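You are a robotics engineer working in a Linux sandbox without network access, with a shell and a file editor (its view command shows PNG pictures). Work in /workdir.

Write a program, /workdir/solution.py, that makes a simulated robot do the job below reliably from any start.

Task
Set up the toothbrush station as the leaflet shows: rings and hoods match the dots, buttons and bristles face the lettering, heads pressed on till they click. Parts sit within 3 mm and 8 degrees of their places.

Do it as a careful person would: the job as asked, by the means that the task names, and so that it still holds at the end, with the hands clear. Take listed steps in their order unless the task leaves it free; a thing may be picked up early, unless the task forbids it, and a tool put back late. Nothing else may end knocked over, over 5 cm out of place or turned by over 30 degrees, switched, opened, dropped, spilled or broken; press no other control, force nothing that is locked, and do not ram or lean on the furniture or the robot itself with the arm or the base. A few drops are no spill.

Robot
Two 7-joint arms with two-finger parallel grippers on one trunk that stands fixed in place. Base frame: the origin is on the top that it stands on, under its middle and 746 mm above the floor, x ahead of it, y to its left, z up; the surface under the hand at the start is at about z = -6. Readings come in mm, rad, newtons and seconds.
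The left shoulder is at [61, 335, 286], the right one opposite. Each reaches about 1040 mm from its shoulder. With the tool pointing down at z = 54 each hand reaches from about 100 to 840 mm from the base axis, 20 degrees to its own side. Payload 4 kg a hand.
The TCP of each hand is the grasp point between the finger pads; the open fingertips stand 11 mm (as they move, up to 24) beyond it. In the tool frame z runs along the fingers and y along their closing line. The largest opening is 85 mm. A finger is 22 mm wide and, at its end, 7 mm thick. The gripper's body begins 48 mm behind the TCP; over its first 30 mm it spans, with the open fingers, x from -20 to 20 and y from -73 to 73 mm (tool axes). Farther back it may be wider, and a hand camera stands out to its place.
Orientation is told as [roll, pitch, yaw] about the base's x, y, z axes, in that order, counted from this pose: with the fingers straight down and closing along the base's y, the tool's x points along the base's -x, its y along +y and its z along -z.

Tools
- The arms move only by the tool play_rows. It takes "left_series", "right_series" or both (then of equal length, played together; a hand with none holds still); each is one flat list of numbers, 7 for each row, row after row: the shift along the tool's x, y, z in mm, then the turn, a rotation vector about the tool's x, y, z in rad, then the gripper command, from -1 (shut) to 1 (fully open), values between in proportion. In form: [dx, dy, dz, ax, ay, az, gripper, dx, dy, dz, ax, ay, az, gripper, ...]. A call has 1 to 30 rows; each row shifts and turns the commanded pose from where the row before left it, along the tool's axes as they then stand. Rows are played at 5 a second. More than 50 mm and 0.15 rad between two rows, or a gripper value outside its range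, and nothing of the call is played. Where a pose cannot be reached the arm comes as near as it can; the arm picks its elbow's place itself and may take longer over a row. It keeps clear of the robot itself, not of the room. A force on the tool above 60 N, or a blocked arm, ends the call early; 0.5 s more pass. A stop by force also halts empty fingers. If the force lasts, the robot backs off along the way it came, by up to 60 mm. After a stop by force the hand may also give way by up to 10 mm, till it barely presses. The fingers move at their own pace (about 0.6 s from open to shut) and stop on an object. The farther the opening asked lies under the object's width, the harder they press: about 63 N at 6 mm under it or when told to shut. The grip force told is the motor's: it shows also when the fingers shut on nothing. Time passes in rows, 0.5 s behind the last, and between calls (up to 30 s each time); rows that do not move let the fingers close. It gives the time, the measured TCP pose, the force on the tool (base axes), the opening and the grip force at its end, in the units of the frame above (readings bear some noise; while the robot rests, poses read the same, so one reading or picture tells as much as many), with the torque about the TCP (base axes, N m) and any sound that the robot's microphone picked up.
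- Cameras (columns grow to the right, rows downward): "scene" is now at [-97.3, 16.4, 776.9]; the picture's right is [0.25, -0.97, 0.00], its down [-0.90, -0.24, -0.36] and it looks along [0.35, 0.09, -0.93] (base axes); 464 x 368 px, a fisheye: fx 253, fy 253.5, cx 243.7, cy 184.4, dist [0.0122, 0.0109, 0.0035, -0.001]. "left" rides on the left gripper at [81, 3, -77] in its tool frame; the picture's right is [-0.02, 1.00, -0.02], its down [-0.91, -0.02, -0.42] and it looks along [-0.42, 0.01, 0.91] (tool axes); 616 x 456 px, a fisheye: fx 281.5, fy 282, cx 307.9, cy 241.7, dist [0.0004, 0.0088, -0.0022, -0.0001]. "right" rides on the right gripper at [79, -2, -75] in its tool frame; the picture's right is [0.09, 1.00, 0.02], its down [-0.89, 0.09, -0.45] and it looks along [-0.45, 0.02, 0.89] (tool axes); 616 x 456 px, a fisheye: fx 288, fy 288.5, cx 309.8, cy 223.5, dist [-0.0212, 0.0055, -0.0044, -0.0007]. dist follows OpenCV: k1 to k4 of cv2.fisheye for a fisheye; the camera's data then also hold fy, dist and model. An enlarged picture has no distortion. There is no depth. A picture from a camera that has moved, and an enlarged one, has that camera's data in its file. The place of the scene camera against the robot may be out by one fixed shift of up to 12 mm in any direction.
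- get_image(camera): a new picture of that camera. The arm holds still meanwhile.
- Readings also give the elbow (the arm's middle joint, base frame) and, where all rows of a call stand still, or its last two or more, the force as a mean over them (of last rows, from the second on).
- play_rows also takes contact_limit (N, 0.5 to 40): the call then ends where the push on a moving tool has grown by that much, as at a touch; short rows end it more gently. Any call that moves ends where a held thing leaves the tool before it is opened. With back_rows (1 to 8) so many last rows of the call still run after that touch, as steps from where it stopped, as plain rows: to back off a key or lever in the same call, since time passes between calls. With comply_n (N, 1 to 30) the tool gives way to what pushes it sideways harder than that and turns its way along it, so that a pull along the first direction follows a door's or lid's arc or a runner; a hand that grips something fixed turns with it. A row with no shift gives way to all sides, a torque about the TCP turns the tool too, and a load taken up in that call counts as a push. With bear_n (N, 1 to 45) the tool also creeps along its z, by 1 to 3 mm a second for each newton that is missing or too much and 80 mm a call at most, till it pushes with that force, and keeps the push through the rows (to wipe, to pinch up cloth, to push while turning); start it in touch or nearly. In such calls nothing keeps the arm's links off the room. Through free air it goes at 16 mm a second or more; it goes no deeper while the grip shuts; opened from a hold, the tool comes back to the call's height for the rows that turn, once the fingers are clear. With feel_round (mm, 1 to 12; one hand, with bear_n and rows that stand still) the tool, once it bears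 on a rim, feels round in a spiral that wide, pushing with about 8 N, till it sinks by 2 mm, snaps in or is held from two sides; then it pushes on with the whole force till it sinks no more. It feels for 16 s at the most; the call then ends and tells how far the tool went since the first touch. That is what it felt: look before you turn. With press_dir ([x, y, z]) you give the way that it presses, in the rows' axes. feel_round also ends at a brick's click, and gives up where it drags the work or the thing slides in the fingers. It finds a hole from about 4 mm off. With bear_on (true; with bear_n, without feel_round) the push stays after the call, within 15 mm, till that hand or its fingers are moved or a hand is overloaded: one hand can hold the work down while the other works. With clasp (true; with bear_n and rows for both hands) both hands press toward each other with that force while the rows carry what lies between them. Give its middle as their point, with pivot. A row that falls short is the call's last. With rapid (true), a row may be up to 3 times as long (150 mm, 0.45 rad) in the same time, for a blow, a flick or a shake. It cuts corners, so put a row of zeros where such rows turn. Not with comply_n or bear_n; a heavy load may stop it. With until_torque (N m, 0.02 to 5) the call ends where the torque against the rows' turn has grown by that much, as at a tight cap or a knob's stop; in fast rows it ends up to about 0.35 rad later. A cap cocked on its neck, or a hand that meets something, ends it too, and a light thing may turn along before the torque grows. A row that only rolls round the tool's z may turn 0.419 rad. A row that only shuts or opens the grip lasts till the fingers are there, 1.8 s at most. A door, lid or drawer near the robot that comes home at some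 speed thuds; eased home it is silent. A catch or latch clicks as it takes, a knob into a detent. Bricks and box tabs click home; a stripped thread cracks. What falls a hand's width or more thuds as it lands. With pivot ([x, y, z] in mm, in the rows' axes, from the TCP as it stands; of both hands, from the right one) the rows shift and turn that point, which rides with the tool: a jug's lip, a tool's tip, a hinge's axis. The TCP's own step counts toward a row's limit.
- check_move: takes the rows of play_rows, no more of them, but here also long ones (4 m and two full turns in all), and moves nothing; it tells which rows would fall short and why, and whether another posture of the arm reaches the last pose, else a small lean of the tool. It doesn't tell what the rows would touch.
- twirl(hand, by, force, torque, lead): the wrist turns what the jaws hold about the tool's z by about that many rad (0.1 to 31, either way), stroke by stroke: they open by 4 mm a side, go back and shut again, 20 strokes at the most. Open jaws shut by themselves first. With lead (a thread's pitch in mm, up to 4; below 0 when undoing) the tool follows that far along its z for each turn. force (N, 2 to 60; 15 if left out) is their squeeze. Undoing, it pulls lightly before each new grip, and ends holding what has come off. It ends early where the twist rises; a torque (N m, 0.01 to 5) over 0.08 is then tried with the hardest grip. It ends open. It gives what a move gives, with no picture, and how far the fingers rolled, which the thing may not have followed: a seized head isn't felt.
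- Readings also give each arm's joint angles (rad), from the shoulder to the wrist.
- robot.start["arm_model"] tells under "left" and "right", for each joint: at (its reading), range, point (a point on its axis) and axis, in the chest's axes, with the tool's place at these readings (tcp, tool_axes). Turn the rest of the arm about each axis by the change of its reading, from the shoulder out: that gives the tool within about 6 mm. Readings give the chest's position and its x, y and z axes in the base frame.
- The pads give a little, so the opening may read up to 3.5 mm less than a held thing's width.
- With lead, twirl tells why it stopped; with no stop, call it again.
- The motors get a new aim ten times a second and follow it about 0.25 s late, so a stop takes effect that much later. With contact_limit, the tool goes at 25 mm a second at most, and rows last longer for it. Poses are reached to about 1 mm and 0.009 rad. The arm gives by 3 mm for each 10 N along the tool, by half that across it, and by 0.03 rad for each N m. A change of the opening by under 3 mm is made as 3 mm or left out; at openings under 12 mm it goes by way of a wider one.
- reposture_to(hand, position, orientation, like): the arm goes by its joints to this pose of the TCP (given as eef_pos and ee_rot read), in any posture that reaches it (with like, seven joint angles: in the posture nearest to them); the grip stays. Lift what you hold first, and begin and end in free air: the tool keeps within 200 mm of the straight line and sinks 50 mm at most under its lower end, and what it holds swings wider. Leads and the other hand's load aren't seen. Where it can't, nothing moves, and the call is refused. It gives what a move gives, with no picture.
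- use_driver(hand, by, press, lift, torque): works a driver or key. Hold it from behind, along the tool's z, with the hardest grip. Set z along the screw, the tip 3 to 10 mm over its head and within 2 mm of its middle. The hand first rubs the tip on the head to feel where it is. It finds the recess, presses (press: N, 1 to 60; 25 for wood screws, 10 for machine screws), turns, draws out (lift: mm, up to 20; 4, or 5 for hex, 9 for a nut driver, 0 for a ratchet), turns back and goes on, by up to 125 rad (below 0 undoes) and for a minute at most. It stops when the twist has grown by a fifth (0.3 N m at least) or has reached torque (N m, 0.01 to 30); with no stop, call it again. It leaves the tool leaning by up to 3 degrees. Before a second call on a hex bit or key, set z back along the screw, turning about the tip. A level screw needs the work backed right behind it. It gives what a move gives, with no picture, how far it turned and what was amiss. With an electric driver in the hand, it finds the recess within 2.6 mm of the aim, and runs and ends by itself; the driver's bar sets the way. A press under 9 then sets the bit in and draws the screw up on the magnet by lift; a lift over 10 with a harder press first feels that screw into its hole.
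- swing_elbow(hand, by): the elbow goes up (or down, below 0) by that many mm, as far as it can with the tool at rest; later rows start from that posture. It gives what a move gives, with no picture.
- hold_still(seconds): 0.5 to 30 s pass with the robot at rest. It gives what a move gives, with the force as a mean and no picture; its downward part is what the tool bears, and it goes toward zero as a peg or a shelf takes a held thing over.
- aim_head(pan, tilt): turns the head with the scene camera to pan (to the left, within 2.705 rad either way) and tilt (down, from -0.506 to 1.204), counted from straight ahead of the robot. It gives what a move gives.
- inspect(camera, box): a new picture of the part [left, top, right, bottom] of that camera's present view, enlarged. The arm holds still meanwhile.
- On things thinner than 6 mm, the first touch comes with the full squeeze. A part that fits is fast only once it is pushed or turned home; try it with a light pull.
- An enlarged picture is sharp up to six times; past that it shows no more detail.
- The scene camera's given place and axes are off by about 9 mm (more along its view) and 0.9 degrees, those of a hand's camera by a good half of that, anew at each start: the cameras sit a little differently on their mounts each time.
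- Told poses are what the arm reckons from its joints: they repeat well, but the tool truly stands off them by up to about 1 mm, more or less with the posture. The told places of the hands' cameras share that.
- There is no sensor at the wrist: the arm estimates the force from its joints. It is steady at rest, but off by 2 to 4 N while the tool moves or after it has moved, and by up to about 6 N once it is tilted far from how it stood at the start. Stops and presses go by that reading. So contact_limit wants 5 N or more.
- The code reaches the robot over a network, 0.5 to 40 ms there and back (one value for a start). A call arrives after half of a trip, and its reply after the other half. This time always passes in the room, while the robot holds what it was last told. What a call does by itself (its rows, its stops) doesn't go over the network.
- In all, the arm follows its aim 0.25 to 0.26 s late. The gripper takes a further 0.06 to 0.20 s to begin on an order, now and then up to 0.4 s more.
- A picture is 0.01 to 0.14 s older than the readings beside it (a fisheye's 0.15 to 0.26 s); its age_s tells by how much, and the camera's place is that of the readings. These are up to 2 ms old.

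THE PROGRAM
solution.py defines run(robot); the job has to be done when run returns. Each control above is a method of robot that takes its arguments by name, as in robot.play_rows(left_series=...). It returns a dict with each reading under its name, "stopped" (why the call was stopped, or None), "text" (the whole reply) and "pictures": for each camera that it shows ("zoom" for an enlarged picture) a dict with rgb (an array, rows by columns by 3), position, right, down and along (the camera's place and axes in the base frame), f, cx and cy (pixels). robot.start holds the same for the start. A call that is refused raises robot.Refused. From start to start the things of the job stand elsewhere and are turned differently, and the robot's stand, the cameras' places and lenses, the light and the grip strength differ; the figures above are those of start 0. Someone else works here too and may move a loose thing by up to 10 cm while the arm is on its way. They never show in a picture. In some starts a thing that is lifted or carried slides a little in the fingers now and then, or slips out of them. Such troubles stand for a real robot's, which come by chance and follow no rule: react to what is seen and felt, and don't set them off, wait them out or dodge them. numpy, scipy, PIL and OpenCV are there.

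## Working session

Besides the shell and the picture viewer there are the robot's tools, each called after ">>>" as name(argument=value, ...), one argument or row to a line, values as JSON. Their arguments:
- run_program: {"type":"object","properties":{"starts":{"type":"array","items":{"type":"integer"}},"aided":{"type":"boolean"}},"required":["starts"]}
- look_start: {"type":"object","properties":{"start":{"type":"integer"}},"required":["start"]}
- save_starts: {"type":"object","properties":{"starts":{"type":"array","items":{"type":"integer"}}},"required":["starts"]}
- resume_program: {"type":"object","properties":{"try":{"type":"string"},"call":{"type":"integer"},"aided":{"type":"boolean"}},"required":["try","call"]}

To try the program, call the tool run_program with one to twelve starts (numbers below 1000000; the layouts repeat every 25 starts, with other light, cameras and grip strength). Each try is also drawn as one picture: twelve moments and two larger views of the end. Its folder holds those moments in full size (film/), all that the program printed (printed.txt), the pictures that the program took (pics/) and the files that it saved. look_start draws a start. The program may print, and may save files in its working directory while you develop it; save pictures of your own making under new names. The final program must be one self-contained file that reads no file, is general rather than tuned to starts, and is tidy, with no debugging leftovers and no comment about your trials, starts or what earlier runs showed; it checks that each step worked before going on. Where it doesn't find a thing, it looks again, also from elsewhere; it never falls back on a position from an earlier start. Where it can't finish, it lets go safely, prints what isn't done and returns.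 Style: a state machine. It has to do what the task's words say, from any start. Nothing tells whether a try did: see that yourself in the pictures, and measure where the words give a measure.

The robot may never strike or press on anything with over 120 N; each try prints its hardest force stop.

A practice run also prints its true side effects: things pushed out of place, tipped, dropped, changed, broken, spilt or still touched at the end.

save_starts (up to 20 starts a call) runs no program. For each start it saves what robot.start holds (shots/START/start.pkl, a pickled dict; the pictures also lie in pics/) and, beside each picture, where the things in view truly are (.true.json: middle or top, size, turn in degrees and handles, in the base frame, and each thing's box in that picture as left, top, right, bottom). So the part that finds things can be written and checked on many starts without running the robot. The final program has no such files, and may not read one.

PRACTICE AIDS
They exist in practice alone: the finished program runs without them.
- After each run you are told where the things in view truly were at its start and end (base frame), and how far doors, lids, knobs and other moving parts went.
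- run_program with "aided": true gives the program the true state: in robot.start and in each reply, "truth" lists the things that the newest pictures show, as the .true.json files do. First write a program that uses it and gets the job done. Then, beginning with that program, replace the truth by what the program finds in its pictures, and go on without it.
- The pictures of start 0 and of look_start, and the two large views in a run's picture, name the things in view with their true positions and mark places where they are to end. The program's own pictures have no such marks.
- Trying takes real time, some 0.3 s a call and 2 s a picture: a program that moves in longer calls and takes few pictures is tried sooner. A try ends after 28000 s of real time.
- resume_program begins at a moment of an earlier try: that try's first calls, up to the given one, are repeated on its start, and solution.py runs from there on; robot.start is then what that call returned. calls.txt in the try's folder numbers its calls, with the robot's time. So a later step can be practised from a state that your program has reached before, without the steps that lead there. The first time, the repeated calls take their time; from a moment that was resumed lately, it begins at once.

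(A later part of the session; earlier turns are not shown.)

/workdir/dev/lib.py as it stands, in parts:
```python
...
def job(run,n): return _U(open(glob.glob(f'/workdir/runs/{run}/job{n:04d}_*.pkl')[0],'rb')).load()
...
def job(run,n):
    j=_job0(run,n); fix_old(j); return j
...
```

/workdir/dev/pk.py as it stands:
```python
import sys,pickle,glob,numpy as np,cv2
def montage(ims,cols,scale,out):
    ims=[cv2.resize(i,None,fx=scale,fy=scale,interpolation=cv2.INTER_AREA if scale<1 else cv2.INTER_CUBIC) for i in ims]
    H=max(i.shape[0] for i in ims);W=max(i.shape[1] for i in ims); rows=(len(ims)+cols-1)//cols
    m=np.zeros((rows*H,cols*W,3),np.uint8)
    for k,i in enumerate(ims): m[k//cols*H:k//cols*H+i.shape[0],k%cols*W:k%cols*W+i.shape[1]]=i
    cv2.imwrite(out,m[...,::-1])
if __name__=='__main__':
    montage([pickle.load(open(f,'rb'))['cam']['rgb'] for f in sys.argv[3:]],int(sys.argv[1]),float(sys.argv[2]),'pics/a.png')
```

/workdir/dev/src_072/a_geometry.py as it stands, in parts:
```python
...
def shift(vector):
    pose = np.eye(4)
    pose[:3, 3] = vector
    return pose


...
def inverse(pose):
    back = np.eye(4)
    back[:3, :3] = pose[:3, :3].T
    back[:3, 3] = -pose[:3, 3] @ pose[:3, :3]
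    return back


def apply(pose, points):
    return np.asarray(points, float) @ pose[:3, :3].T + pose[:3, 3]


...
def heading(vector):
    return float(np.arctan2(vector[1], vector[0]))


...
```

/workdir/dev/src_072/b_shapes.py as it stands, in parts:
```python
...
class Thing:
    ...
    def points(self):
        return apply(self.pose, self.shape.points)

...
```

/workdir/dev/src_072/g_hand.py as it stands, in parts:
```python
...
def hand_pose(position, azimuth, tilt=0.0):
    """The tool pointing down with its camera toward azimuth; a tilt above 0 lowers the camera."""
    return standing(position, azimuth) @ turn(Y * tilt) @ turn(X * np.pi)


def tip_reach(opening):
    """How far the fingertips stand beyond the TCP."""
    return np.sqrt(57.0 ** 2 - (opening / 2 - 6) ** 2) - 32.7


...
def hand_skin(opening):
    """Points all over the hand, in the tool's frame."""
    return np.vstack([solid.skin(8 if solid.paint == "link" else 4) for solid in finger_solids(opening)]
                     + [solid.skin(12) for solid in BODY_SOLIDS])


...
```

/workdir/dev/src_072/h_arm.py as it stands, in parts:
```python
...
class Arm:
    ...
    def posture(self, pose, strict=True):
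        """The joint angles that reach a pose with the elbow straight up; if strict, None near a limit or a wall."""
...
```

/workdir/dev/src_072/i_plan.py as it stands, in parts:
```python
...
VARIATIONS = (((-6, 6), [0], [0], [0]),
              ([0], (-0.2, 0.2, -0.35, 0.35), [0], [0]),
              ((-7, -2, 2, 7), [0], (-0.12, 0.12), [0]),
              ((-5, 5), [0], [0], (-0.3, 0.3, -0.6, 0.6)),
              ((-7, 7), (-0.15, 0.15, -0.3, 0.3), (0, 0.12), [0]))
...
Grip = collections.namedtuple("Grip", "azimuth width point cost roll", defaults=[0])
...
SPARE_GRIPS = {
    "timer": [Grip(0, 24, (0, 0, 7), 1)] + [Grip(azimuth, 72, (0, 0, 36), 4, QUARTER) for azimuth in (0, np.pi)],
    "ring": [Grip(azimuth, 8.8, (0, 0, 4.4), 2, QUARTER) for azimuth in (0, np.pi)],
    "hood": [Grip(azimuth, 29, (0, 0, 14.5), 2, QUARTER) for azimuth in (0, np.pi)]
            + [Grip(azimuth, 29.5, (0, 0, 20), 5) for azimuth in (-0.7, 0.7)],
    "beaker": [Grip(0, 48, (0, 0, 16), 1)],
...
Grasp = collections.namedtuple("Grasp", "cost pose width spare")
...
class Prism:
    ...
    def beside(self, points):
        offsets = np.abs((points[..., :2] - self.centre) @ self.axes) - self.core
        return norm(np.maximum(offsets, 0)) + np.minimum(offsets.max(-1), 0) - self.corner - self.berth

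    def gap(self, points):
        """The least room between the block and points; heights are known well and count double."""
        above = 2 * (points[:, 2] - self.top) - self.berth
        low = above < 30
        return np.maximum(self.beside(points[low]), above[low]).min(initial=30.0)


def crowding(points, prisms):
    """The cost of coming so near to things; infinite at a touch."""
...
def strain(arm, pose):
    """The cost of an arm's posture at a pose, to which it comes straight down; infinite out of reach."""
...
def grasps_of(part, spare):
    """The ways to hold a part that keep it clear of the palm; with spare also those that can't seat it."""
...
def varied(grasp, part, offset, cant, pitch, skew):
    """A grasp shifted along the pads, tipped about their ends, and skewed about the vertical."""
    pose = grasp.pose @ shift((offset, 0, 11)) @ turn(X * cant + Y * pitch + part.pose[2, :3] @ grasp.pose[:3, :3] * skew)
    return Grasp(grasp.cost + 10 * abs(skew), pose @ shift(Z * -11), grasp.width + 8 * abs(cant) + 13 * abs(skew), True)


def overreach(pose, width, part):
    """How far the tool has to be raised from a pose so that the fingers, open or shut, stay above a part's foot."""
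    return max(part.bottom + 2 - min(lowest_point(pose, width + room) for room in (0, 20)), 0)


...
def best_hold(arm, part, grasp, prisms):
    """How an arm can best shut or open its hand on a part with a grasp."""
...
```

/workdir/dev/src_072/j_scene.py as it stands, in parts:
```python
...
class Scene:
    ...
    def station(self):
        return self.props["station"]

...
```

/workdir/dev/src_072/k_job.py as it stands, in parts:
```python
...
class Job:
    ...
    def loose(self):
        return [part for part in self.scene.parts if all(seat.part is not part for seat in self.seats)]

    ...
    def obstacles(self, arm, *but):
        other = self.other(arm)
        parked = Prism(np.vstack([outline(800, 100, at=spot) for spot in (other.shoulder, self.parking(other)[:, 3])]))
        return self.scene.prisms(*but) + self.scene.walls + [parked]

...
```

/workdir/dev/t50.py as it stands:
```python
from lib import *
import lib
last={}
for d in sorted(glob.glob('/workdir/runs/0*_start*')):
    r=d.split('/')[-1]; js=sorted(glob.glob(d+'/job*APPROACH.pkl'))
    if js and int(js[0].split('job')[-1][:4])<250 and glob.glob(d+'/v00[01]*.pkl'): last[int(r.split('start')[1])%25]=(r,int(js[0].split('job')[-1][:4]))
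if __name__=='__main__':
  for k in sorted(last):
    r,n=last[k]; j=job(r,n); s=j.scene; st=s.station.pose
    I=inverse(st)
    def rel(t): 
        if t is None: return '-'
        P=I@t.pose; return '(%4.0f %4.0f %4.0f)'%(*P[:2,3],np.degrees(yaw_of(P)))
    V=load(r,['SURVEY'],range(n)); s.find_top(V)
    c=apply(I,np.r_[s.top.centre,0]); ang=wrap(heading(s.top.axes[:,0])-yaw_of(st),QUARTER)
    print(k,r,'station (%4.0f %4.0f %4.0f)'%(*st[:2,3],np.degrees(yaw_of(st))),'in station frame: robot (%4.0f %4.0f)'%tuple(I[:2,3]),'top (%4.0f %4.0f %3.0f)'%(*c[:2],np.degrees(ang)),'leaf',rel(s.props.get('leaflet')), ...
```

View /workdir/pics/a.png

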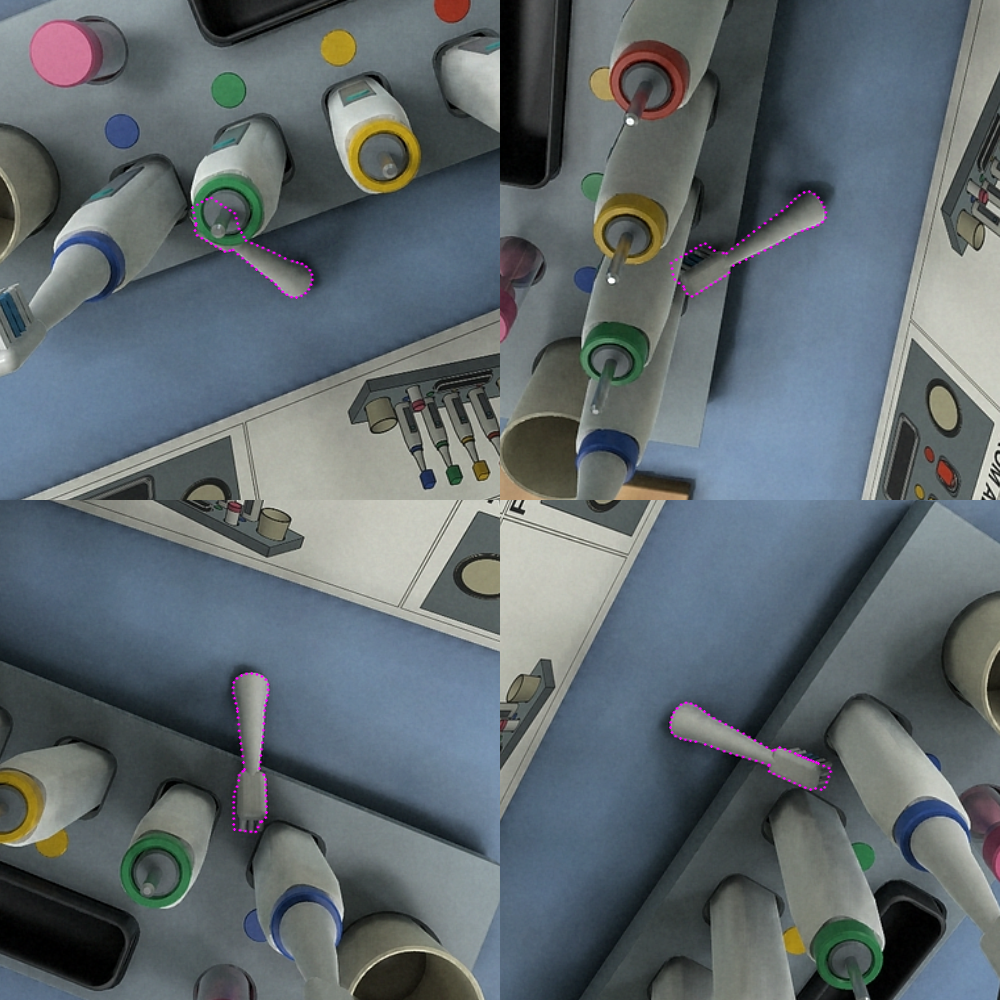

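```bash
cd /workdir/dev && cat > t91.py <<'EOF'
from lib import *
j=job('072_start217',765)
p=[q for q in j.loose() if q.kind=='head'][0]
S=j.scene.station.pose
print([ (w.centre,w.core) for w in j.scene.walls], [w.beside(p.middle) for w in j.scene.walls])
for s in p.shape.solids: print(s.paint, s.points.min(0), s.points.max(0))
SPARE_GRIPS['head'].append(Grip(None,14.5,(0,0,8),7))
for g in grasps_of(p,True):
  for arm in j.workers:
    pose=p.pose@g.pose
    if abs(pose[2,1])<.36 and pose[2,2]<-.55:
        lack=overreach(pose,g.width,p); pose=shift(Z*lack)@pose
        pr=j.obstacles(arm,p)
        pts=apply(pose,hand_skin(round(g.width+7)))
        gaps=sorted([(round(q.gap(pts),1),round(q.top)) for q in pr])[:3]
        print(arm.name,g.cost,round(g.width,1),'dir',(inverse(S)@pose)[:3,2],'cam',(inverse(S)@pose)[:3,0],'lack %.1f'%lack,'strain %.1f'%strain(arm,pose),arm.posture(pose) is not None,gaps)
EOF
python t91.py; cat ../src/b_shapes.py | sed -n 60,165p
```

```text
[(array([1020.36, -429.69]), array([1004.77,  224.77])), (array([ 312.38, 1020.95]), array([335., 675.]))] [np.float64(429.36362626164134), np.float64(696.71281547484)]
white [-8.13 -8.13  0.  ] [ 8.13  8.13 13.55]
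white [-6.29 -6.29 13.55] [ 6.29  6.29 54.2 ]
white [-5.52 -3.   53.23] [ 5.52  3.   74.81]
white [ -4.65 -12.    55.17] [ 4.65 -2.52 73.26]
left 0 11.1 dir [-0.27  0.67 -0.69] cam [-0.   -0.71 -0.7 ] lack 0.0 strain 3.0 True [(np.float64(-22.4), 82), (np.float64(-12.6), 130), (np.float64(-12.6), 130)]
right 0 11.1 dir [-0.27  0.67 -0.69] cam [-0.   -0.71 -0.7 ] lack 0.0 strain inf False [(np.float64(-22.4), 82), (np.float64(-12.6), 130), (np.float64(-12.6), 130)]
left 0 11.1 dir [-0.26  0.48 -0.84] cam [ 0.07 -0.86 -0.51] lack 0.0 strain 2.5 True [(np.float64(-12.7), 130), (np.float64(-12.2), 130), (np.float64(-10.2), 139)]
right 0 11.1 dir [-0.26  0.48 -0.84] cam [ 0.07 -0.86 -0.51] lack 0.0 strain inf False [(np.float64(-12.7), 130), (np.float64(-12.2), 130), (np.float64(-10.2), 139)]
left 0 11.1 dir [-0.24  0.25 -0.94] cam [ 0.13 -0.95 -0.29] lack 0.0 strain 2.4 True [(np.float64(-12.7), 130), (np.float64(-12.3), 130), (np.float64(-9.7), 139)]
right 0 11.1 dir [-0.24  0.25 -0.94] cam [ 0.13 -0.95 -0.29] lack 0.0 strain inf False [(np.float64(-12.7), 130), (np.float64(-12.3), 130), (np.float64(-9.7), 139)]
left 0 11.1 dir [-0.22  0.1  -0.97] cam [ 0.16 -0.98 -0.14] lack 0.0 strain 2.3 True [(np.float64(-12.7), 130), (np.float64(-12.3), 130), (np.float64(-9.3), 139)]
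right 0 11.1 dir [-0.22  0.1  -0.97] cam [ 0.16 -0.98 -0.14] lack 0.0 strain 3.4 True [(np.float64(-12.7), 130), (np.float64(-12.3), 130), (np.float64(-9.3), 139)]
left 0 11.1 dir [-0.19 -0.04 -0.98] cam [ 0.2  -0.98  0.  ] lack 0.0 strain 2.4 True [(np.float64(-12.6), 130), (np.float64(-8.8), 139), (np.float64(-6.1), 139)]
right 0 11.1 dir [-0.19 -0.04 -0.98] cam [ 0.2  -0.98  0.  ] lack 0.0 strain 3.7 True [(np.float64(-12.6), 130), (np.float64(-8.8), 139), (np.float64(-6.1), 139)]
left 0 11.1 dir [-0.14 -0.28 -0.95] cam [ 0.24 -0.94  0.25] lack 0.0 strain 3.1 True [(np.float64(-4.7), 130), (np.float64(-3.6), 213), (np.float64(-3.3), 194)]
right 0 11.1 dir [-0.14 -0.28 -0.95] cam [ 0.24 -0.94  0.25] lack 0.0 strain inf False [(np.float64(-4.7), 130), (np.float64(-3.6), 213), (np.float64(-3.3), 194)]
left 0 11.1 dir [-0.07 -0.51 -0.86] cam [ 0.26 -0.84  0.47] lack 0.0 strain inf True [(np.float64(-4.7), 194), (np.float64(-3.3), 28), (np.float64(-3.1), 130)]
right 0 11.1 dir [-0.07 -0.51 -0.86] cam [ 0.26 -0.84  0.47] lack 0.0 strain inf False [(np.float64(-4.7), 194), (np.float64(-3.3), 28), (np.float64(-3.1), 130)]
left 0 11.1 dir [-0.   -0.71 -0.7 ] cam [ 0.27 -0.67  0.69] lack 0.0 strain inf True [(np.float64(-33.9), 254), (np.float64(-29.9), 215), (np.float64(-17.9), 179)]
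right 0 11.1 dir [-0.   -0.71 -0.7 ] cam [ 0.27 -0.67  0.69] lack 0.0 strain inf False [(np.float64(-33.9), 254), (np.float64(-29.9), 215), (np.float64(-17.9), 179)]
left 0 11.1 dir [-0.27  0.67 -0.69] cam [0.   0.71 0.7 ] lack 0.0 strain 3.7 True [(np.float64(-20.7), 82), (np.float64(-12.2), 130), (np.float64(-11.8), 130)]
right 0 11.1 dir [-0.27  0.67 -0.69] cam [0.   0.71 0.7 ] lack 0.0 strain inf False [(np.float64(-20.7), 82), (np.float64(-12.2), 130), (np.float64(-11.8), 130)]
left 0 11.1 dir [-0.26  0.48 -0.84] cam [-0.07  0.86  0.51] lack 0.0 strain 2.7 True [(np.float64(-12.5), 130), (np.float64(-12.0), 130), (np.float64(-10.1), 139)]
right 0 11.1 dir [-0.26  0.48 -0.84] cam [-0.07  0.86  0.51] lack 0.0 strain inf False [(np.float64(-12.5), 130), (np.float64(-12.0), 130), (np.float64(-10.1), 139)]
left 0 11.1 dir [-0.24  0.25 -0.94] cam [-0.13  0.95  0.29] lack 0.0 strain 2.3 True [(np.float64(-12.4), 130), (np.float64(-12.4), 130), (np.float64(-9.5), 139)]
right 0 11.1 dir [-0.24  0.25 -0.94] cam [-0.13  0.95  0.29] lack 0.0 strain inf False [(np.float64(-12.4), 130), (np.float64(-12.4), 130), (np.float64(-9.5), 139)]
left 0 11.1 dir [-0.22  0.1  -0.97] cam [-0.16  0.98  0.14] lack 0.0 strain 2.2 True [(np.float64(-12.5), 130), (np.float64(-12.3), 130), (np.float64(-9.5), 139)]
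right 0 11.1 dir [-0.22  0.1  -0.97] cam [-0.16  0.98  0.14] lack 0.0 strain 1.7 True [(np.float64(-12.5), 130), (np.float64(-12.3), 130), (np.float64(-9.5), 139)]
left 0 11.1 dir [-0.19 -0.04 -0.98] cam [-0.2   0.98 -0.  ] lack 0.0 strain 2.1 True [(np.float64(-12.6), 130), (np.float64(-8.8), 139), (np.float64(-6.1), 139)]
right 0 11.1 dir [-0.19 -0.04 -0.98] cam [-0.2   0.98 -0.  ] lack 0.0 strain 1.7 True [(np.float64(-12.6), 130), (np.float64(-8.8), 139), (np.float64(-6.1), 139)]
left 0 11.1 dir [-0.14 -0.28 -0.95] cam [-0.24  0.94 -0.25] lack 0.0 strain 2.6 True [(np.float64(-5.1), 153), (np.float64(-4.7), 130), (np.float64(-3.7), 194)]
right 0 11.1 dir [-0.14 -0.28 -0.95] cam [-0.24  0.94 -0.25] lack 0.0 strain 2.0 True [(np.float64(-5.1), 153), (np.float64(-4.7), 130), (np.float64(-3.7), 194)]
left 0 11.1 dir [-0.07 -0.51 -0.86] cam [-0.26  0.84 -0.47] lack 0.0 strain inf True [(np.float64(-11.3), 105), (np.float64(-9.8), 75), (np.float64(-6.9), 142)]
right 0 11.1 dir [-0.07 -0.51 -0.86] cam [-0.26  0.84 -0.47] lack 0.0 strain 2.4 True [(np.float64(-11.3), 105), (np.float64(-9.8), 75), (np.float64(-6.9), 142)]
left 0 11.1 dir [-0.   -0.71 -0.7 ] cam [-0.27  0.67 -0.69] lack 0.0 strain inf True [(np.float64(-43.5), 142), (np.float64(-33.6), 254), (np.float64(-32.3), 75)]
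right 0 11.1 dir [-0.   -0.71 -0.7 ] cam [-0.27  0.67 -0.69] lack 0.0 strain inf True [(np.float64(-43.5), 142), (np.float64(-33.6), 254), (np.float64(-32.3), 75)]
left 6 11.4 dir [-0.27  0.67 -0.69] cam [-0.26  0.64  0.73] lack 0.0 strain 4.5 True [(np.float64(-12.4), 130), (np.float64(-11.3), 130), (np.float64(-10.1), 139)]
right 6 11.4 dir [-0.27  0.67 -0.69] cam [-0.26  0.64  0.73] lack 0.0 strain inf False [(np.float64(-12.4), 130), (np.float64(-11.3), 130), (np.float64(-10.1), 139)]
left 6 11.4 dir [-0.2   0.5  -0.85] cam [-0.32  0.78  0.53] lack 0.0 strain 3.0 True [(np.float64(-11.6), 130), (np.float64(-11.4), 130), (np.float64(-9.0), 139)]
right 6 11.4 dir [-0.2   0.5  -0.85] cam [-0.32  0.78  0.53] lack 0.0 strain inf False [(np.float64(-11.6), 130), (np.float64(-11.4), 130), (np.float64(-9.0), 139)]
left 6 11.4 dir [-0.12  0.29 -0.95] cam [-0.36  0.88  0.31] lack 0.0 strain 2.2 True [(np.float64(-11.9), 130), (np.float64(-11.4), 130), (np.float64(-10.0), 130)]
right 6 11.4 dir [-0.12  0.29 -0.95] cam [-0.36  0.88  0.31] lack 0.0 strain 2.0 True [(np.float64(-11.9), 130), (np.float64(-11.4), 130), (np.float64(-10.0), 130)]
left 6 11.4 dir [-0.06  0.15 -0.99] cam [-0.37  0.91  0.16] lack 0.0 strain 2.0 True [(np.float64(-12.7), 130), (np.float64(-12.3), 130), (np.float64(-10.1), 139)]
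right 6 11.4 dir [-0.06  0.15 -0.99] cam [-0.37  0.91  0.16] lack 0.0 strain 1.7 True [(np.float64(-12.7), 130), (np.float64(-12.3), 130), (np.float64(-10.1), 139)]
left 6 11.4 dir [-0.01  0.01 -1.  ] cam [-0.38  0.93  0.01] lack 0.0 strain 1.3 True [(np.float64(-12.6), 130), (np.float64(-11.2), 130), (np.float64(-9.4), 139)]
right 6 11.4 dir [-0.01  0.01 -1.  ] cam [-0.38  0.93  0.01] lack 0.0 strain 1.1 True [(np.float64(-12.6), 130), (np.float64(-11.2), 130), (np.float64(-9.4), 139)]
left 6 11.4 dir [ 0.09 -0.22 -0.97] cam [-0.36  0.9  -0.23] lack 0.0 strain 2.1 True [(np.float64(-9.7), 105), (np.float64(-2.3), 28), (np.float64(-1.9), 130)]
right 6 11.4 dir [ 0.09 -0.22 -0.97] cam [-0.36  0.9  -0.23] lack 0.0 strain 2.0 True [(np.float64(-9.7), 105), (np.float64(-2.3), 28), (np.float64(-1.9), 130)]
left 6 11.4 dir [ 0.18 -0.43 -0.88] cam [-0.33  0.82 -0.47] lack 0.0 strain 2.8 True [(np.float64(-35.7), 105), (np.float64(-29.7), 75), (np.float64(-28.0), 142)]
right 6 11.4 dir [ 0.18 -0.43 -0.88] cam [-0.33  0.82 -0.47] lack 0.0 strain 2.5 True [(np.float64(-35.7), 105), (np.float64(-29.7), 75), (np.float64(-28.0), 142)]
left 6 11.4 dir [ 0.26 -0.64 -0.73] cam [-0.27  0.67 -0.69] lack 0.0 strain inf True [(np.float64(-64.3), 142), (np.float64(-61.0), 75), (np.float64(-54.1), 105)]
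right 6 11.4 dir [ 0.26 -0.64 -0.73] cam [-0.27  0.67 -0.69] lack 0.0 strain inf True [(np.float64(-64.3), 142), (np.float64(-61.0), 75), (np.float64(-54.1), 105)]
left 6 11.4 dir [-0.27  0.67 -0.69] cam [ 0.26 -0.64 -0.73] lack 0.0 strain 3.0 True [(np.float64(-21.2), 28), (np.float64(-12.4), 130), (np.float64(-12.1), 130)]
right 6 11.4 dir [-0.27  0.67 -0.69] cam [ 0.26 -0.64 -0.73] lack 0.0 strain inf False [(np.float64(-21.2), 28), (np.float64(-12.4), 130), (np.float64(-12.1), 130)]
left 6 11.4 dir [-0.2   0.5  -0.85] cam [ 0.32 -0.78 -0.53] lack 0.0 strain 2.5 True [(np.float64(-11.6), 130), (np.float64(-10.7), 130), (np.float64(-8.9), 139)]
right 6 11.4 dir [-0.2   0.5  -0.85] cam [ 0.32 -0.78 -0.53] lack 0.0 strain inf False [(np.float64(-11.6), 130), (np.float64(-10.7), 130), (np.float64(-8.9), 139)]
left 6 11.4 dir [-0.12  0.29 -0.95] cam [ 0.36 -0.88 -0.31] lack 0.0 strain 2.2 True [(np.float64(-10.6), 130), (np.float64(-9.6), 130), (np.float64(-9.5), 130)]
right 6 11.4 dir [-0.12  0.29 -0.95] cam [ 0.36 -0.88 -0.31] lack 0.0 strain 2.7 True [(np.float64(-10.6), 130), (np.float64(-9.6), 130), (np.float64(-9.5), 130)]
left 6 11.4 dir [-0.06  0.15 -0.99] cam [ 0.37 -0.91 -0.16] lack 0.0 strain 2.1 True [(np.float64(-12.7), 130), (np.float64(-11.3), 130), (np.float64(-10.1), 139)]
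right 6 11.4 dir [-0.06  0.15 -0.99] cam [ 0.37 -0.91 -0.16] lack 0.0 strain 2.9 True [(np.float64(-12.7), 130), (np.float64(-11.3), 130), (np.float64(-10.1), 139)]
left 6 11.4 dir [-0.01  0.01 -1.  ] cam [ 0.38 -0.93 -0.01] lack 0.0 strain 1.5 True [(np.float64(-12.6), 130), (np.float64(-9.4), 139), (np.float64(-8.4), 130)]
right 6 11.4 dir [-0.01  0.01 -1.  ] cam [ 0.38 -0.93 -0.01] lack 0.0 strain 2.5 True [(np.float64(-12.6), 130), (np.float64(-9.4), 139), (np.float64(-8.4), 130)]
left 6 11.4 dir [ 0.09 -0.22 -0.97] cam [ 0.36 -0.9   0.23] lack 0.0 strain 2.8 True [(np.float64(-8.9), 130), (np.float64(-6.1), 153), (np.float64(-5.9), 139)]
right 6 11.4 dir [ 0.09 -0.22 -0.97] cam [ 0.36 -0.9   0.23] lack 0.0 strain 3.7 True [(np.float64(-8.9), 130), (np.float64(-6.1), 153), (np.float64(-5.9), 139)]
left 6 11.4 dir [ 0.18 -0.43 -0.88] cam [ 0.33 -0.82  0.47] lack 0.0 strain 3.8 True [(np.float64(-3.0), 28), (np.float64(-0.3), 105), (np.float64(0.0), 75)]
right 6 11.4 dir [ 0.18 -0.43 -0.88] cam [ 0.33 -0.82  0.47] lack 0.0 strain 4.4 True [(np.float64(-3.0), 28), (np.float64(-0.3), 105), (np.float64(0.0), 75)]
left 6 11.4 dir [ 0.26 -0.64 -0.73] cam [ 0.27 -0.67  0.69] lack 0.0 strain inf True [(np.float64(-42.2), 215), (np.float64(-36.6), 179), (np.float64(-33.9), 254)]
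right 6 11.4 dir [ 0.26 -0.64 -0.73] cam [ 0.27 -0.67  0.69] lack 0.0 strain inf True [(np.float64(-42.2), 215), (np.float64(-36.6), 179), (np.float64(-33.9), 254)]
left 7 14.0 dir [-0.12  0.29 -0.95] cam [-0.36  0.88  0.31] lack 3.6 strain 2.3 True [(np.float64(-12.4), 130), (np.float64(-11.7), 130), (np.float64(-11.0), 130)]
right 7 14.0 dir [-0.12  0.29 -0.95] cam [-0.36  0.88  0.31] lack 3.6 strain 2.0 True [(np.float64(-12.4), 130), (np.float64(-11.7), 130), (np.float64(-11.0), 130)]
left 7 14.0 dir [-0.06  0.15 -0.99] cam [-0.37  0.91  0.16] lack 2.9 strain 2.0 True [(np.float64(-11.9), 130), (np.float64(-10.4), 130), (np.float64(-9.3), 139)]
right 7 14.0 dir [-0.06  0.15 -0.99] cam [-0.37  0.91  0.16] lack 2.9 strain 1.8 True [(np.float64(-11.9), 130), (np.float64(-10.4), 130), (np.float64(-9.3), 139)]
left 7 14.0 dir [-0.01  0.01 -1.  ] cam [-0.38  0.93  0.01] lack 1.9 strain 1.3 True [(np.float64(-4.2), 130), (np.float64(-2.6), 130), (np.float64(-1.1), 130)]
right 7 14.0 dir [-0.01  0.01 -1.  ] cam [-0.38  0.93  0.01] lack 1.9 strain 1.1 True [(np.float64(-4.2), 130), (np.float64(-2.6), 130), (np.float64(-1.1), 130)]
left 7 14.0 dir [ 0.09 -0.22 -0.97] cam [-0.36  0.9  -0.23] lack 3.2 strain 2.1 True [(np.float64(-22.4), 105), (np.float64(-10.5), 142), (np.float64(-8.9), 75)]
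right 7 14.0 dir [ 0.09 -0.22 -0.97] cam [-0.36  0.9  -0.23] lack 3.2 strain 2.0 True [(np.float64(-22.4), 105), (np.float64(-10.5), 142), (np.float64(-8.9), 75)]
left 7 14.0 dir [ 0.18 -0.43 -0.88] cam [-0.33  0.82 -0.47] lack 4.0 strain 2.9 True [(np.float64(-48.4), 105), (np.float64(-42.4), 75), (np.float64(-40.7), 142)]
right 7 14.0 dir [ 0.18 -0.43 -0.88] cam [-0.33  0.82 -0.47] lack 4.0 strain 2.7 True [(np.float64(-48.4), 105), (np.float64(-42.4), 75), (np.float64(-40.7), 142)]
left 7 14.0 dir [ 0.26 -0.64 -0.73] cam [-0.27  0.67 -0.69] lack 3.9 strain inf True [(np.float64(-73.6), 75), (np.float64(-66.7), 105), (np.float64(-65.5), 142)]
right 7 14.0 dir [ 0.26 -0.64 -0.73] cam [-0.27  0.67 -0.69] lack 3.9 strain inf True [(np.float64(-73.6), 75), (np.float64(-66.7), 105), (np.float64(-65.5), 142)]
left 7 14.0 dir [-0.12  0.29 -0.95] cam [ 0.36 -0.88 -0.31] lack 3.6 strain 2.2 True [(np.float64(-12.5), 130), (np.float64(-12.4), 130), (np.float64(-11.7), 130)]
right 7 14.0 dir [-0.12  0.29 -0.95] cam [ 0.36 -0.88 -0.31] lack 3.6 strain 2.7 True [(np.float64(-12.5), 130), (np.float64(-12.4), 130), (np.float64(-11.7), 130)]
left 7 14.0 dir [-0.06  0.15 -0.99] cam [ 0.37 -0.91 -0.16] lack 2.9 strain 2.1 True [(np.float64(-11.9), 130), (np.float64(-9.3), 139), (np.float64(-9.2), 130)]
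right 7 14.0 dir [-0.06  0.15 -0.99] cam [ 0.37 -0.91 -0.16] lack 2.9 strain 3.0 True [(np.float64(-11.9), 130), (np.float64(-9.3), 139), (np.float64(-9.2), 130)]
left 7 14.0 dir [-0.01  0.01 -1.  ] cam [ 0.38 -0.93 -0.01] lack 1.9 strain 1.5 True [(np.float64(-12.1), 130), (np.float64(-9.4), 139), (np.float64(-6.6), 153)]
right 7 14.0 dir [-0.01  0.01 -1.  ] cam [ 0.38 -0.93 -0.01] lack 1.9 strain 2.5 True [(np.float64(-12.1), 130), (np.float64(-9.4), 139), (np.float64(-6.6), 153)]
left 7 14.0 dir [ 0.09 -0.22 -0.97] cam [ 0.36 -0.9   0.23] lack 3.2 strain 2.9 True [(np.float64(-10.5), 130), (np.float64(-8.7), 139), (np.float64(-6.0), 153)]
right 7 14.0 dir [ 0.09 -0.22 -0.97] cam [ 0.36 -0.9   0.23] lack 3.2 strain 3.8 True [(np.float64(-10.5), 130), (np.float64(-8.7), 139), (np.float64(-6.0), 153)]
left 7 14.0 dir [ 0.18 -0.43 -0.88] cam [ 0.33 -0.82  0.47] lack 4.0 strain 3.9 True [(np.float64(-13.0), 105), (np.float64(-12.6), 75), (np.float64(-0.2), 142)]
right 7 14.0 dir [ 0.18 -0.43 -0.88] cam [ 0.33 -0.82  0.47] lack 4.0 strain 4.5 True [(np.float64(-13.0), 105), (np.float64(-12.6), 75), (np.float64(-0.2), 142)]
left 7 14.0 dir [ 0.26 -0.64 -0.73] cam [ 0.27 -0.67  0.69] lack 3.9 strain inf True [(np.float64(-51.1), 179), (np.float64(-44.0), 215), (np.float64(-40.2), 142)]
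right 7 14.0 dir [ 0.26 -0.64 -0.73] cam [ 0.27 -0.67  0.69] lack 3.9 strain inf True [(np.float64(-51.1), 179), (np.float64(-44.0), 215), (np.float64(-40.2), 142)]
    return Solid(paint, *(outline(z, radius) for z, radius in profile))


def loft(paint, *sections):
    """A solid through (z, half x, half y, corner radius) sections."""
    return Solid(paint, *(outline(*section, steps=4) for section in sections))


def squircle(z, half_x, half_y):
    """Points round a level section of a handle."""
    circle = outline(0, 1, steps=9)
    return circle / np.linalg.norm(circle, 3, axis=1)[:, None] * (half_x, half_y, 0) + Z * z


def on_front(y, z, *size):
    """A mark on a face that looks toward -y."""
    return outline(y, *size, at=(0, z))[:, [0, 2, 1]], -Y


STATION_TOP = 34.0
WELL_FLOOR = 12.0
COLUMNS = (-75.0, -25.0, 25.0, 75.0)
SOCKET_Y = 28.0
DOTS = np.array([(x, -2.0, STATION_TOP + 0.4) for x in COLUMNS])
DOT_RADIUS = 7.5
WELLS = ([("timer", (72, -37), (14.1,)), ("tray", (-30, -37), (57, 18, 10))]
         + [("beaker", (x, 0), (26.5,)) for x in (135, -135)]
         + [("handle", (x, SOCKET_Y), (15.1, 16.6, 9.1)) for x in COLUMNS[::-1]])
SYMMETRY = {"timer": 24, "beaker": 24, "ring": 24, "tray": 2, "hood": 2, "rack": 2, "board": 2,
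            "handle": 1, "head": 1, "station": 1, "leaflet": 1}
RACK_SOCKETS = np.array([(x, 0.0, 6.0) for x in (-84, -28, 28, 84)])

SHAPES = {
    "timer": Shape([lathe("pink", (0, 11), (1, 12), (13, 12), (13.7, 11.3)),
                    lathe("pink", (58.3, 11.3), (59, 12), (71, 12), (72, 11)),
                    lathe("pink", (13.7, 8), (24, 8), (36, 1)), lathe("pink", (36, 1), (48, 8), (58.3, 8))],
                   [(outline(72, 11), Z)]),
    "tray": Shape([loft("black", (34, 53, 13.8, 6.4), (34.1, 53, 13.8, 6.4)),
                   loft("steel", (0, 53, 14.5, 7), (34, 55, 15.8, 8.3))]),
    "beaker": Shape([lathe("cream", (0, 21.7), (2, 23.2), (78, 27.1))], [(outline(78, 25.1), Z)]),
    "handle": Shape([Solid("white", squircle(0, 11.5, 13), squircle(2, 13.2, 14.6), squircle(104, 13.2, 14.6),
                           squircle(128, 10.4, 11.6)),
                     lathe("collar", (128, 7), (136, 7), (137, 6)),
                     lathe("steel", (137, 2), (160, 2), (161, 1))],
                    [on_front(-14.6, 64.5, 6, 32.3, 0.2), on_front(-15.4, 86.6, 4.7)]),
    "ring": Shape([lathe("own", (0, 10), (0.8, 10.7), (8.8, 10.7))], [(outline(8.8, 7.4), Z), (outline(0, 8), -Z)]),
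    "head": Shape([lathe("white", (0, 8.4), (4, 8.4), (14, 6.5)),
                   lathe("white", (14, 6.5), (31, 5.4), (52, 3), (56, 2.8)),
                   loft("white", (55, 4.8, 2.2, 1.3), (56, 5.7, 3.1, 2.3), (76.3, 5.7, 3.1, 2.3), (77.3, 4.8, 2.2, 1.3)),
                   Solid("white", corners((-4.8, 4.8), (-12.4, -2.6), (57, 75.7)))]),
    "hood": Shape([loft("own", (0, 9.3, 10.9, 3.6), (27.2, 9.2, 10.8, 3.7), (29, 7.4, 9.1, 2))],
                  [(outline(0, 7, 8.8, 1.5), -Z)]),
    "station": Shape([loft("grey", (0, 170, 62, 3), (STATION_TOP, 170, 62, 3))],
                     [(outline(z, DOT_RADIUS, at=(x, y)), Z) for x, y, z in DOTS]
                     + [(outline(STATION_TOP, *size, at=at), Z) for _, at, size in WELLS]),
    "rack": Shape([loft("wood", (0, 112, 30, 1), (24.5, 112, 30, 1))],
                  [(outline(24.5, 15.7, 17.2, 5, at=at), Z) for at in RACK_SOCKETS]),
    "board": Shape([loft("wood", (0, 110, 75, 1), (10, 110, 75, 1))]),
    "leaflet": Shape([Solid("white", corners((-210, 210), (0, 4), [4]), corners((-210, 210), (149, 153), [261])),
                      Solid("white", corners((-210, 210), (0, 186), (0, 4)))]),
}


class Thing:
    """A part or a piece of the surroundings, where it is believed to be."""

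    def __init__(self, kind, scale, pose, colour=None):
        self.kind = kind
        self.scale = scale
        self.pose = pose
        self.colour = colour
        self.shape = SHAPES[kind].scaled(scale)
        self.paint = colour or self.shape.solids[0].paint

    def __str__(self):
        return f"{self.colour} {self.kind}" if self.colour else self.kind

    def at(self, pose):
        """The same thing at another pose."""
        twin = copy.copy(self)
        twin.pose = pose
        return twin

    def grown(self, share):
        return Thing(self.kind, self.scale * (1 + share), self.pose, self.colour) if share else self

    @property
    def middle(self):
        return apply(self.pose, self.shape.middle)

    @property
    def bottom(self):
        return self.points()[:, 2].min()

    @property
    def top(self):
        return self.points()[:, 2].max()

    def point(self, nominal):
        return apply(self.pose, np.asarray(nominal, float) * self.scale)

    def points(self):
        return apply(self.pose, self.shape.points)

    def solids(self):
        return [solid.moved(self.pose) for solid in self.shape.solids]
```

```bash
cd /workdir/dev && cat t78.py; cat > t91.py <<'EOF'
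from lib import *
j=job('072_start217',765)
p=[q for q in j.loose() if q.kind=='head'][0]
S=j.scene.station.pose
SPARE_GRIPS['head']+= [Grip(None,12.8,(0,0,17),7),Grip(None,15.5,(0,0,8),8)]
pr={arm:j.obstacles(arm,p) for arm in j.workers}
G=grasps_of(p,True)
for r,row in enumerate([([0],[0],[0],[0]),*VARIATIONS]):
  t=time.time()
  for g0 in G:
    for var in itertools.product(*row):
      g=varied(g0,p,*var)
      for arm in j.workers:
        h=best_hold(arm,p,g,pr[arm])
        if h.cost<np.inf:
            pose=p.pose@g.pose
            print(r,arm.name,g0.cost,var,'dir',(inverse(S)@pose)[:3,2],'cam',(inverse(S)@pose)[:3,0],round(h.cost,1))
  print(r,time.time()-t)
EOF
python t91.py
```

```text
from t50 import *
rng=np.random.default_rng(int(sys.argv[1])); N=int(sys.argv[2])
tot=collections.Counter(); bad=collections.Counter()
def pickable(j,p):
    but=[q for q in j.loose()]+[s.part for s in j.seats if s.part and s.kind in('timer','tray','beaker')]
    O={a:j.obstacles(a,*but) for a in j.workers}; G=grasps_of(p,True)
    for row in (([0],)*4,*VARIATIONS):
        if any(best_hold(a,p,varied(g,p,*v),O[a]).cost<np.inf for g in G for v in itertools.product(*row) for a in O): return True
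    return False
for k in map(int,sys.argv[3:]):
    r,n=last[k]; j=job(r,n); j.shifts.clear(); j.views=[]
    for s in j.seats: s.tries=0
    for step in range(45):
        for s in j.seats: s.inspected=True
        j.examined=set(j.scene.parts); j.surveys=99
        st=j.choose(); m=j.move
        if st.name not in('APPROACH','WRENCH'): break
        p=m.part
        if j.seat:
            P=p.pose; sc=j.scene
            low=[(t.kind,Prism(s.points)) for t in sc.things(p) for s in t.solids()]+[(s.paint,Prism(s.points)) for s in sc.robot if s.points[:,2].min()<30]
            for i in range(N):
                drop=i%2
                if drop: spot=P[:3,3]+(m.goal-P)[:3,3]*rng.uniform()+rng.normal(0,45,3)
                else: a=rng.uniform(0,6.283); spot=P[:3,3]+rng.uniform(40,100)*np.array([np.cos(a),np.sin(a),0])
                if not drop and p.kind=='handle': continue
                sides=SIDES[p.kind] if p.kind in('head','handle') else (-Z,) if not drop or p.kind=='ring' else (-Z,*SIDES[p.kind])
                p.pose=standing((*spot[:2],sc.table),rng.uniform(0,6.28))@resting(p.at(np.eye(4)),sides[rng.integers(len(sides))]).pose
                pts=np.vstack([s.skin(4) for s in p.solids()])
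                near=sorted((round(float(q.beside(pts).min())),nm) for nm,q in low)
                if sc.top.beside(p.middle)>-30 or near[0][0]<1: continue
                key=(p.kind,'drop' if drop else 'moved'); tot[key]+=1
                if not pickable(j,p):
                    bad[key]+=1; seen=[]; 
                    for d,nm in near:
                        if nm not in [x[1] for x in seen]: seen.append((d,nm))
                    pickle.dump((j,p),open('/tmp/case_%d_%d_%d.pkl'%(k,step,i),'wb')); print(k,step,key,p.middle.round(),round(np.degrees(lean_of(p.pose))),seen[:2],flush=True)
            p.pose=P
        m.part.pose=m.goal
        if j.seat: j.seat.part=m.part
print({k:(bad[k],tot[k]) for k in sorted(tot)})
0 0.9796504974365234
1 0.33524107933044434
2 1.633380651473999
3 1.3777849674224854
4 1.5980618000030518
5 2.448716163635254
```

```bash
cd /workdir/dev && cat > t91.py <<'EOF'
from lib import *
j=job('072_start217',765)
p=[q for q in j.loose() if q.kind=='head'][0]
S=j.scene.station.pose
pr={arm:j.obstacles(arm,p) for arm in j.workers}
rng=np.random.default_rng(0); level=heading(p.pose[2,:3]); res=[]
t=time.time()
for i in range(30000):
    z=rng.uniform(5,45); az=level+np.pi*rng.integers(2); tilt=rng.uniform(-1.8,1.8)
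    w=2*np.interp(z-6,(0,4,14,31,52),(8.4,8.4,6.5,5.4,3))*p.scale
    pose=shift(Z*z*p.scale)@hand_pose((0,0,0),az,tilt)@shift(Z*(11-tip_reach(w)))
    var=rng.uniform(-7,7),rng.uniform(-.35,.35),0,rng.uniform(-.6,.6)
    g=varied(Grasp(0,pose,w,True),p,*var)
    P=p.pose@g.pose
    if abs(P[2,1])>.36 or P[2,2]>-.55: continue
    P=shift(Z*overreach(P,g.width,p))@P
    pts=apply(P,hand_skin(round(g.width+7+20*abs(P[2,1]))))
    if crowding(pts,pr[j.workers[0]])<np.inf:
        gaps=sorted([(round(float(q.gap(pts)),1),round(q.top)) for q in pr[j.workers[0]]])[:2]
        print(i,round(z),round(tilt,2),np.array(var),'dir',(inverse(S)@P)[:3,2],'cam',(inverse(S)@P)[:3,0],gaps,[round(strain(a,P),1) for a in j.workers]); res.append(1)
        if len(res)>25: break
print(time.time()-t)
EOF
python t91.py; grep -n "def prisms" -A32 ../src/j_scene.py; grep -n "def find_leaflet" -A22 ../src/j_scene.py
```

```text
1261 15 0.9 [6.59 0.16 0.   0.45] dir [-0.07 -0.15 -0.99] cam [-0.74  0.67 -0.05] [(1.7, 28), (1.7, 105)] [np.float64(2.3), np.float64(1.8)]
10875 10 -1.0 [-5.26 -0.23  0.    0.47] dir [-0.04 -0.25 -0.97] cam [ 0.75 -0.65  0.13] [(2.3, 28), (2.3, 75)] [np.float64(2.8), inf]
13564 6 -1.03 [ 0.43 -0.28  0.    0.33] dir [-0.1  -0.3  -0.95] cam [ 0.64 -0.75  0.17] [(3.0, 28), (3.7, 75)] [np.float64(2.9), inf]
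10.606975317001343
45:    def prisms(self, *but):
46-        """The room that a hand has to keep out of."""
47-        prisms = [Prism(solid.points, 7) for solid in self.robot]
48-        for thing in self.things(*but):
49-            if thing.kind == "leaflet":
50-                prisms += [Prism(thing.point(corners((-212, 212), (front, 188), [4 + 1.73 * back])), min(front / 8, 6))
51-                           for front, back in zip(LEAFLET_STAIRS, LEAFLET_STAIRS[1:])]
52-            else:
53-                prisms += [Prism(solid.points) for solid in thing.solids()]
54-        return prisms
55-
56-    def courses(self, start, goal):
57-        """Points to go by from a start to a goal: none, or such that lead along the station's front or back."""
58-        (start_x, *_), (goal_x, *_) = apply(inverse(self.station.pose), [start, goal])
59-        yield ()
60-        for y in (-110, 115):
61-            via = apply(self.station.pose, [(np.clip(start_x, -215, 215), y, 0), (goal_x, y, 0)])
62-            yield from (via, via[1:])
63-
64-    def risk(self, poses, body):
65-        """How bad a way is for a load: its length, with more weight where it is high or above an awkward place."""
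66-        spots = np.array(poses)[:, :3, 3]
67-        posts = [Prism(solid.points) for solid in self.robot] + self.walls
68-        props = [Prism(self.props[kind].points()) for kind in self.props.keys() & {"station", "leaflet"}]
69-        room = np.min([post.beside(spots) - 40 for post in posts] + [prop.beside(spots) for prop in props], 0)
70-        weights = 0.1 + spots[:, 2] / 1000 + ramp(room, 50, 0)
71-        grazes = any(post.gap(apply(pose, body)) < 12 for pose in poses[1:-1] for post in posts)
72-        return norm(np.diff(spots, axis=0)) @ weights[1:] + 1000 * grazes
73-
74-    def relief(self, points, *but):
75-        """The heights of what lies under points, wells and open vessels included."""
76-        heights = np.full(points.shape[:-1], self.table)
77-        for thing in self.things(*but):
106:    def find_leaflet(self, views):
107-        """The leaflet stands behind the station and faces about the same way."""
108-        model = spun(resting(Thing("leaflet", 1.0, np.eye(4)), -Z), yaw_of(self.station.pose) - 0.55)
109-        guesses = [model.at(shift(place) @ model.pose) for place in self.station.point(corners((-270, -90, 90, 270), (240, 400), [0]))]
110-        rough, standout = max((close_in(guess, best_views(guess, views, 12), period=1.3) for guess in guesses),
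111-                              key=lambda found: found[1])
112-        if standout > 0.35:
113-            views = best_views(rough, views, 12)
114-            sizes = [rough.grown(share).at(rough.pose @ shift(X * share * end))
115-                     for share in (0, -0.04, 0.04, -0.08, 0.08, -0.12, 0.12) for end in (-210, 210)]
116-            self.props["leaflet"] = max((fit(size, views, (5, 5, 0, 0, 0, 0.05), reach=6) for size in sizes),
117-                                        key=lambda leaflet: agreement(leaflet, views)[0])
118-
119-    def find_board(self, views):
120-        """The board is the wooden rectangle of about its size."""
121-        step, size = 2.0, np.ptp(SHAPES["board"].points, axis=0)
122-        wood = (coverage("wood", views, self.area, step, [self.table + size[2]]) > 0.4).astype(np.uint8)
123-        for operation, cells in ((cv2.MORPH_OPEN, 3), (cv2.MORPH_CLOSE, 21), (cv2.MORPH_OPEN, 41)):
124-            wood = cv2.morphologyEx(wood, operation, cv2.getStructuringElement(cv2.MORPH_ELLIPSE, (cells, cells)))
125-        for border in cv2.findContours(wood, cv2.RETR_EXTERNAL, cv2.CHAIN_APPROX_NONE)[0]:
126-            centre, sides, angle = cv2.minAreaRect(border)
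127-            scale = np.r_[max(sides) * step, min(sides) * step, size[2]] / size
128-            if np.abs(scale - 1).max() < 0.25:
```

```bash
cd /workdir/dev && cat > t91.py <<'EOF'
from lib import *
j=job('072_start217',765)
p=[q for q in j.loose() if q.kind=='head'][0]
S=j.scene.station.pose
SPARE_GRIPS['head']+= [Grip(None,16,(0,0,9),8)]
pr={arm:j.obstacles(arm,p) for arm in j.workers}
G=grasps_of(p,True)
for r,row in enumerate([((-5, 0, 5), (-0.25, 0.25), [0], (-0.4, 0.4)),((-5, 0, 5), (-0.25, 0.25), [-.12,.12], (-0.4, 0.4))]):
  t=time.time()
  for g0 in G:
    for var in itertools.product(*row):
      g=varied(g0,p,*var)
      for arm in j.workers:
        h=best_hold(arm,p,g,pr[arm])
        if h.cost<np.inf:
            pose=p.pose@g.pose
            print(r,arm.name,g0.cost,var,'dir',(inverse(S)@pose)[:3,2],'cam',(inverse(S)@pose)[:3,0],'y',pose[:3,1], 'y.axis',g.pose[2,1],round(h.cost,1),g.width)
  print(r,time.time()-t)
EOF
python t91.py
```

```text
0 left 8 (-5, 0.25, 0, 0.4) dir [ 0.52 -0.18 -0.84] cam [ 0.61 -0.61  0.51] y [-0.67  0.71 -0.21] y.axis 0.21231380477729905 31.5 22.685273136720294
0 2.602238416671753
1 left 8 (-5, -0.25, 0.12, 0.4) dir [-0.15 -0.22 -0.96] cam [ 0.71 -0.7   0.05] y [-0.56  0.78  0.26] y.axis 0.45222386924868097 15.3 22.685273136720294
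1 left 8 (-5, -0.25, -0.12, 0.4) dir [-0.11 -0.2  -0.97] cam [ 0.69 -0.72  0.07] y [-0.54  0.81  0.22] y.axis 0.3987417648771799 17.3 22.685273136720294
1 2.925586223602295
```

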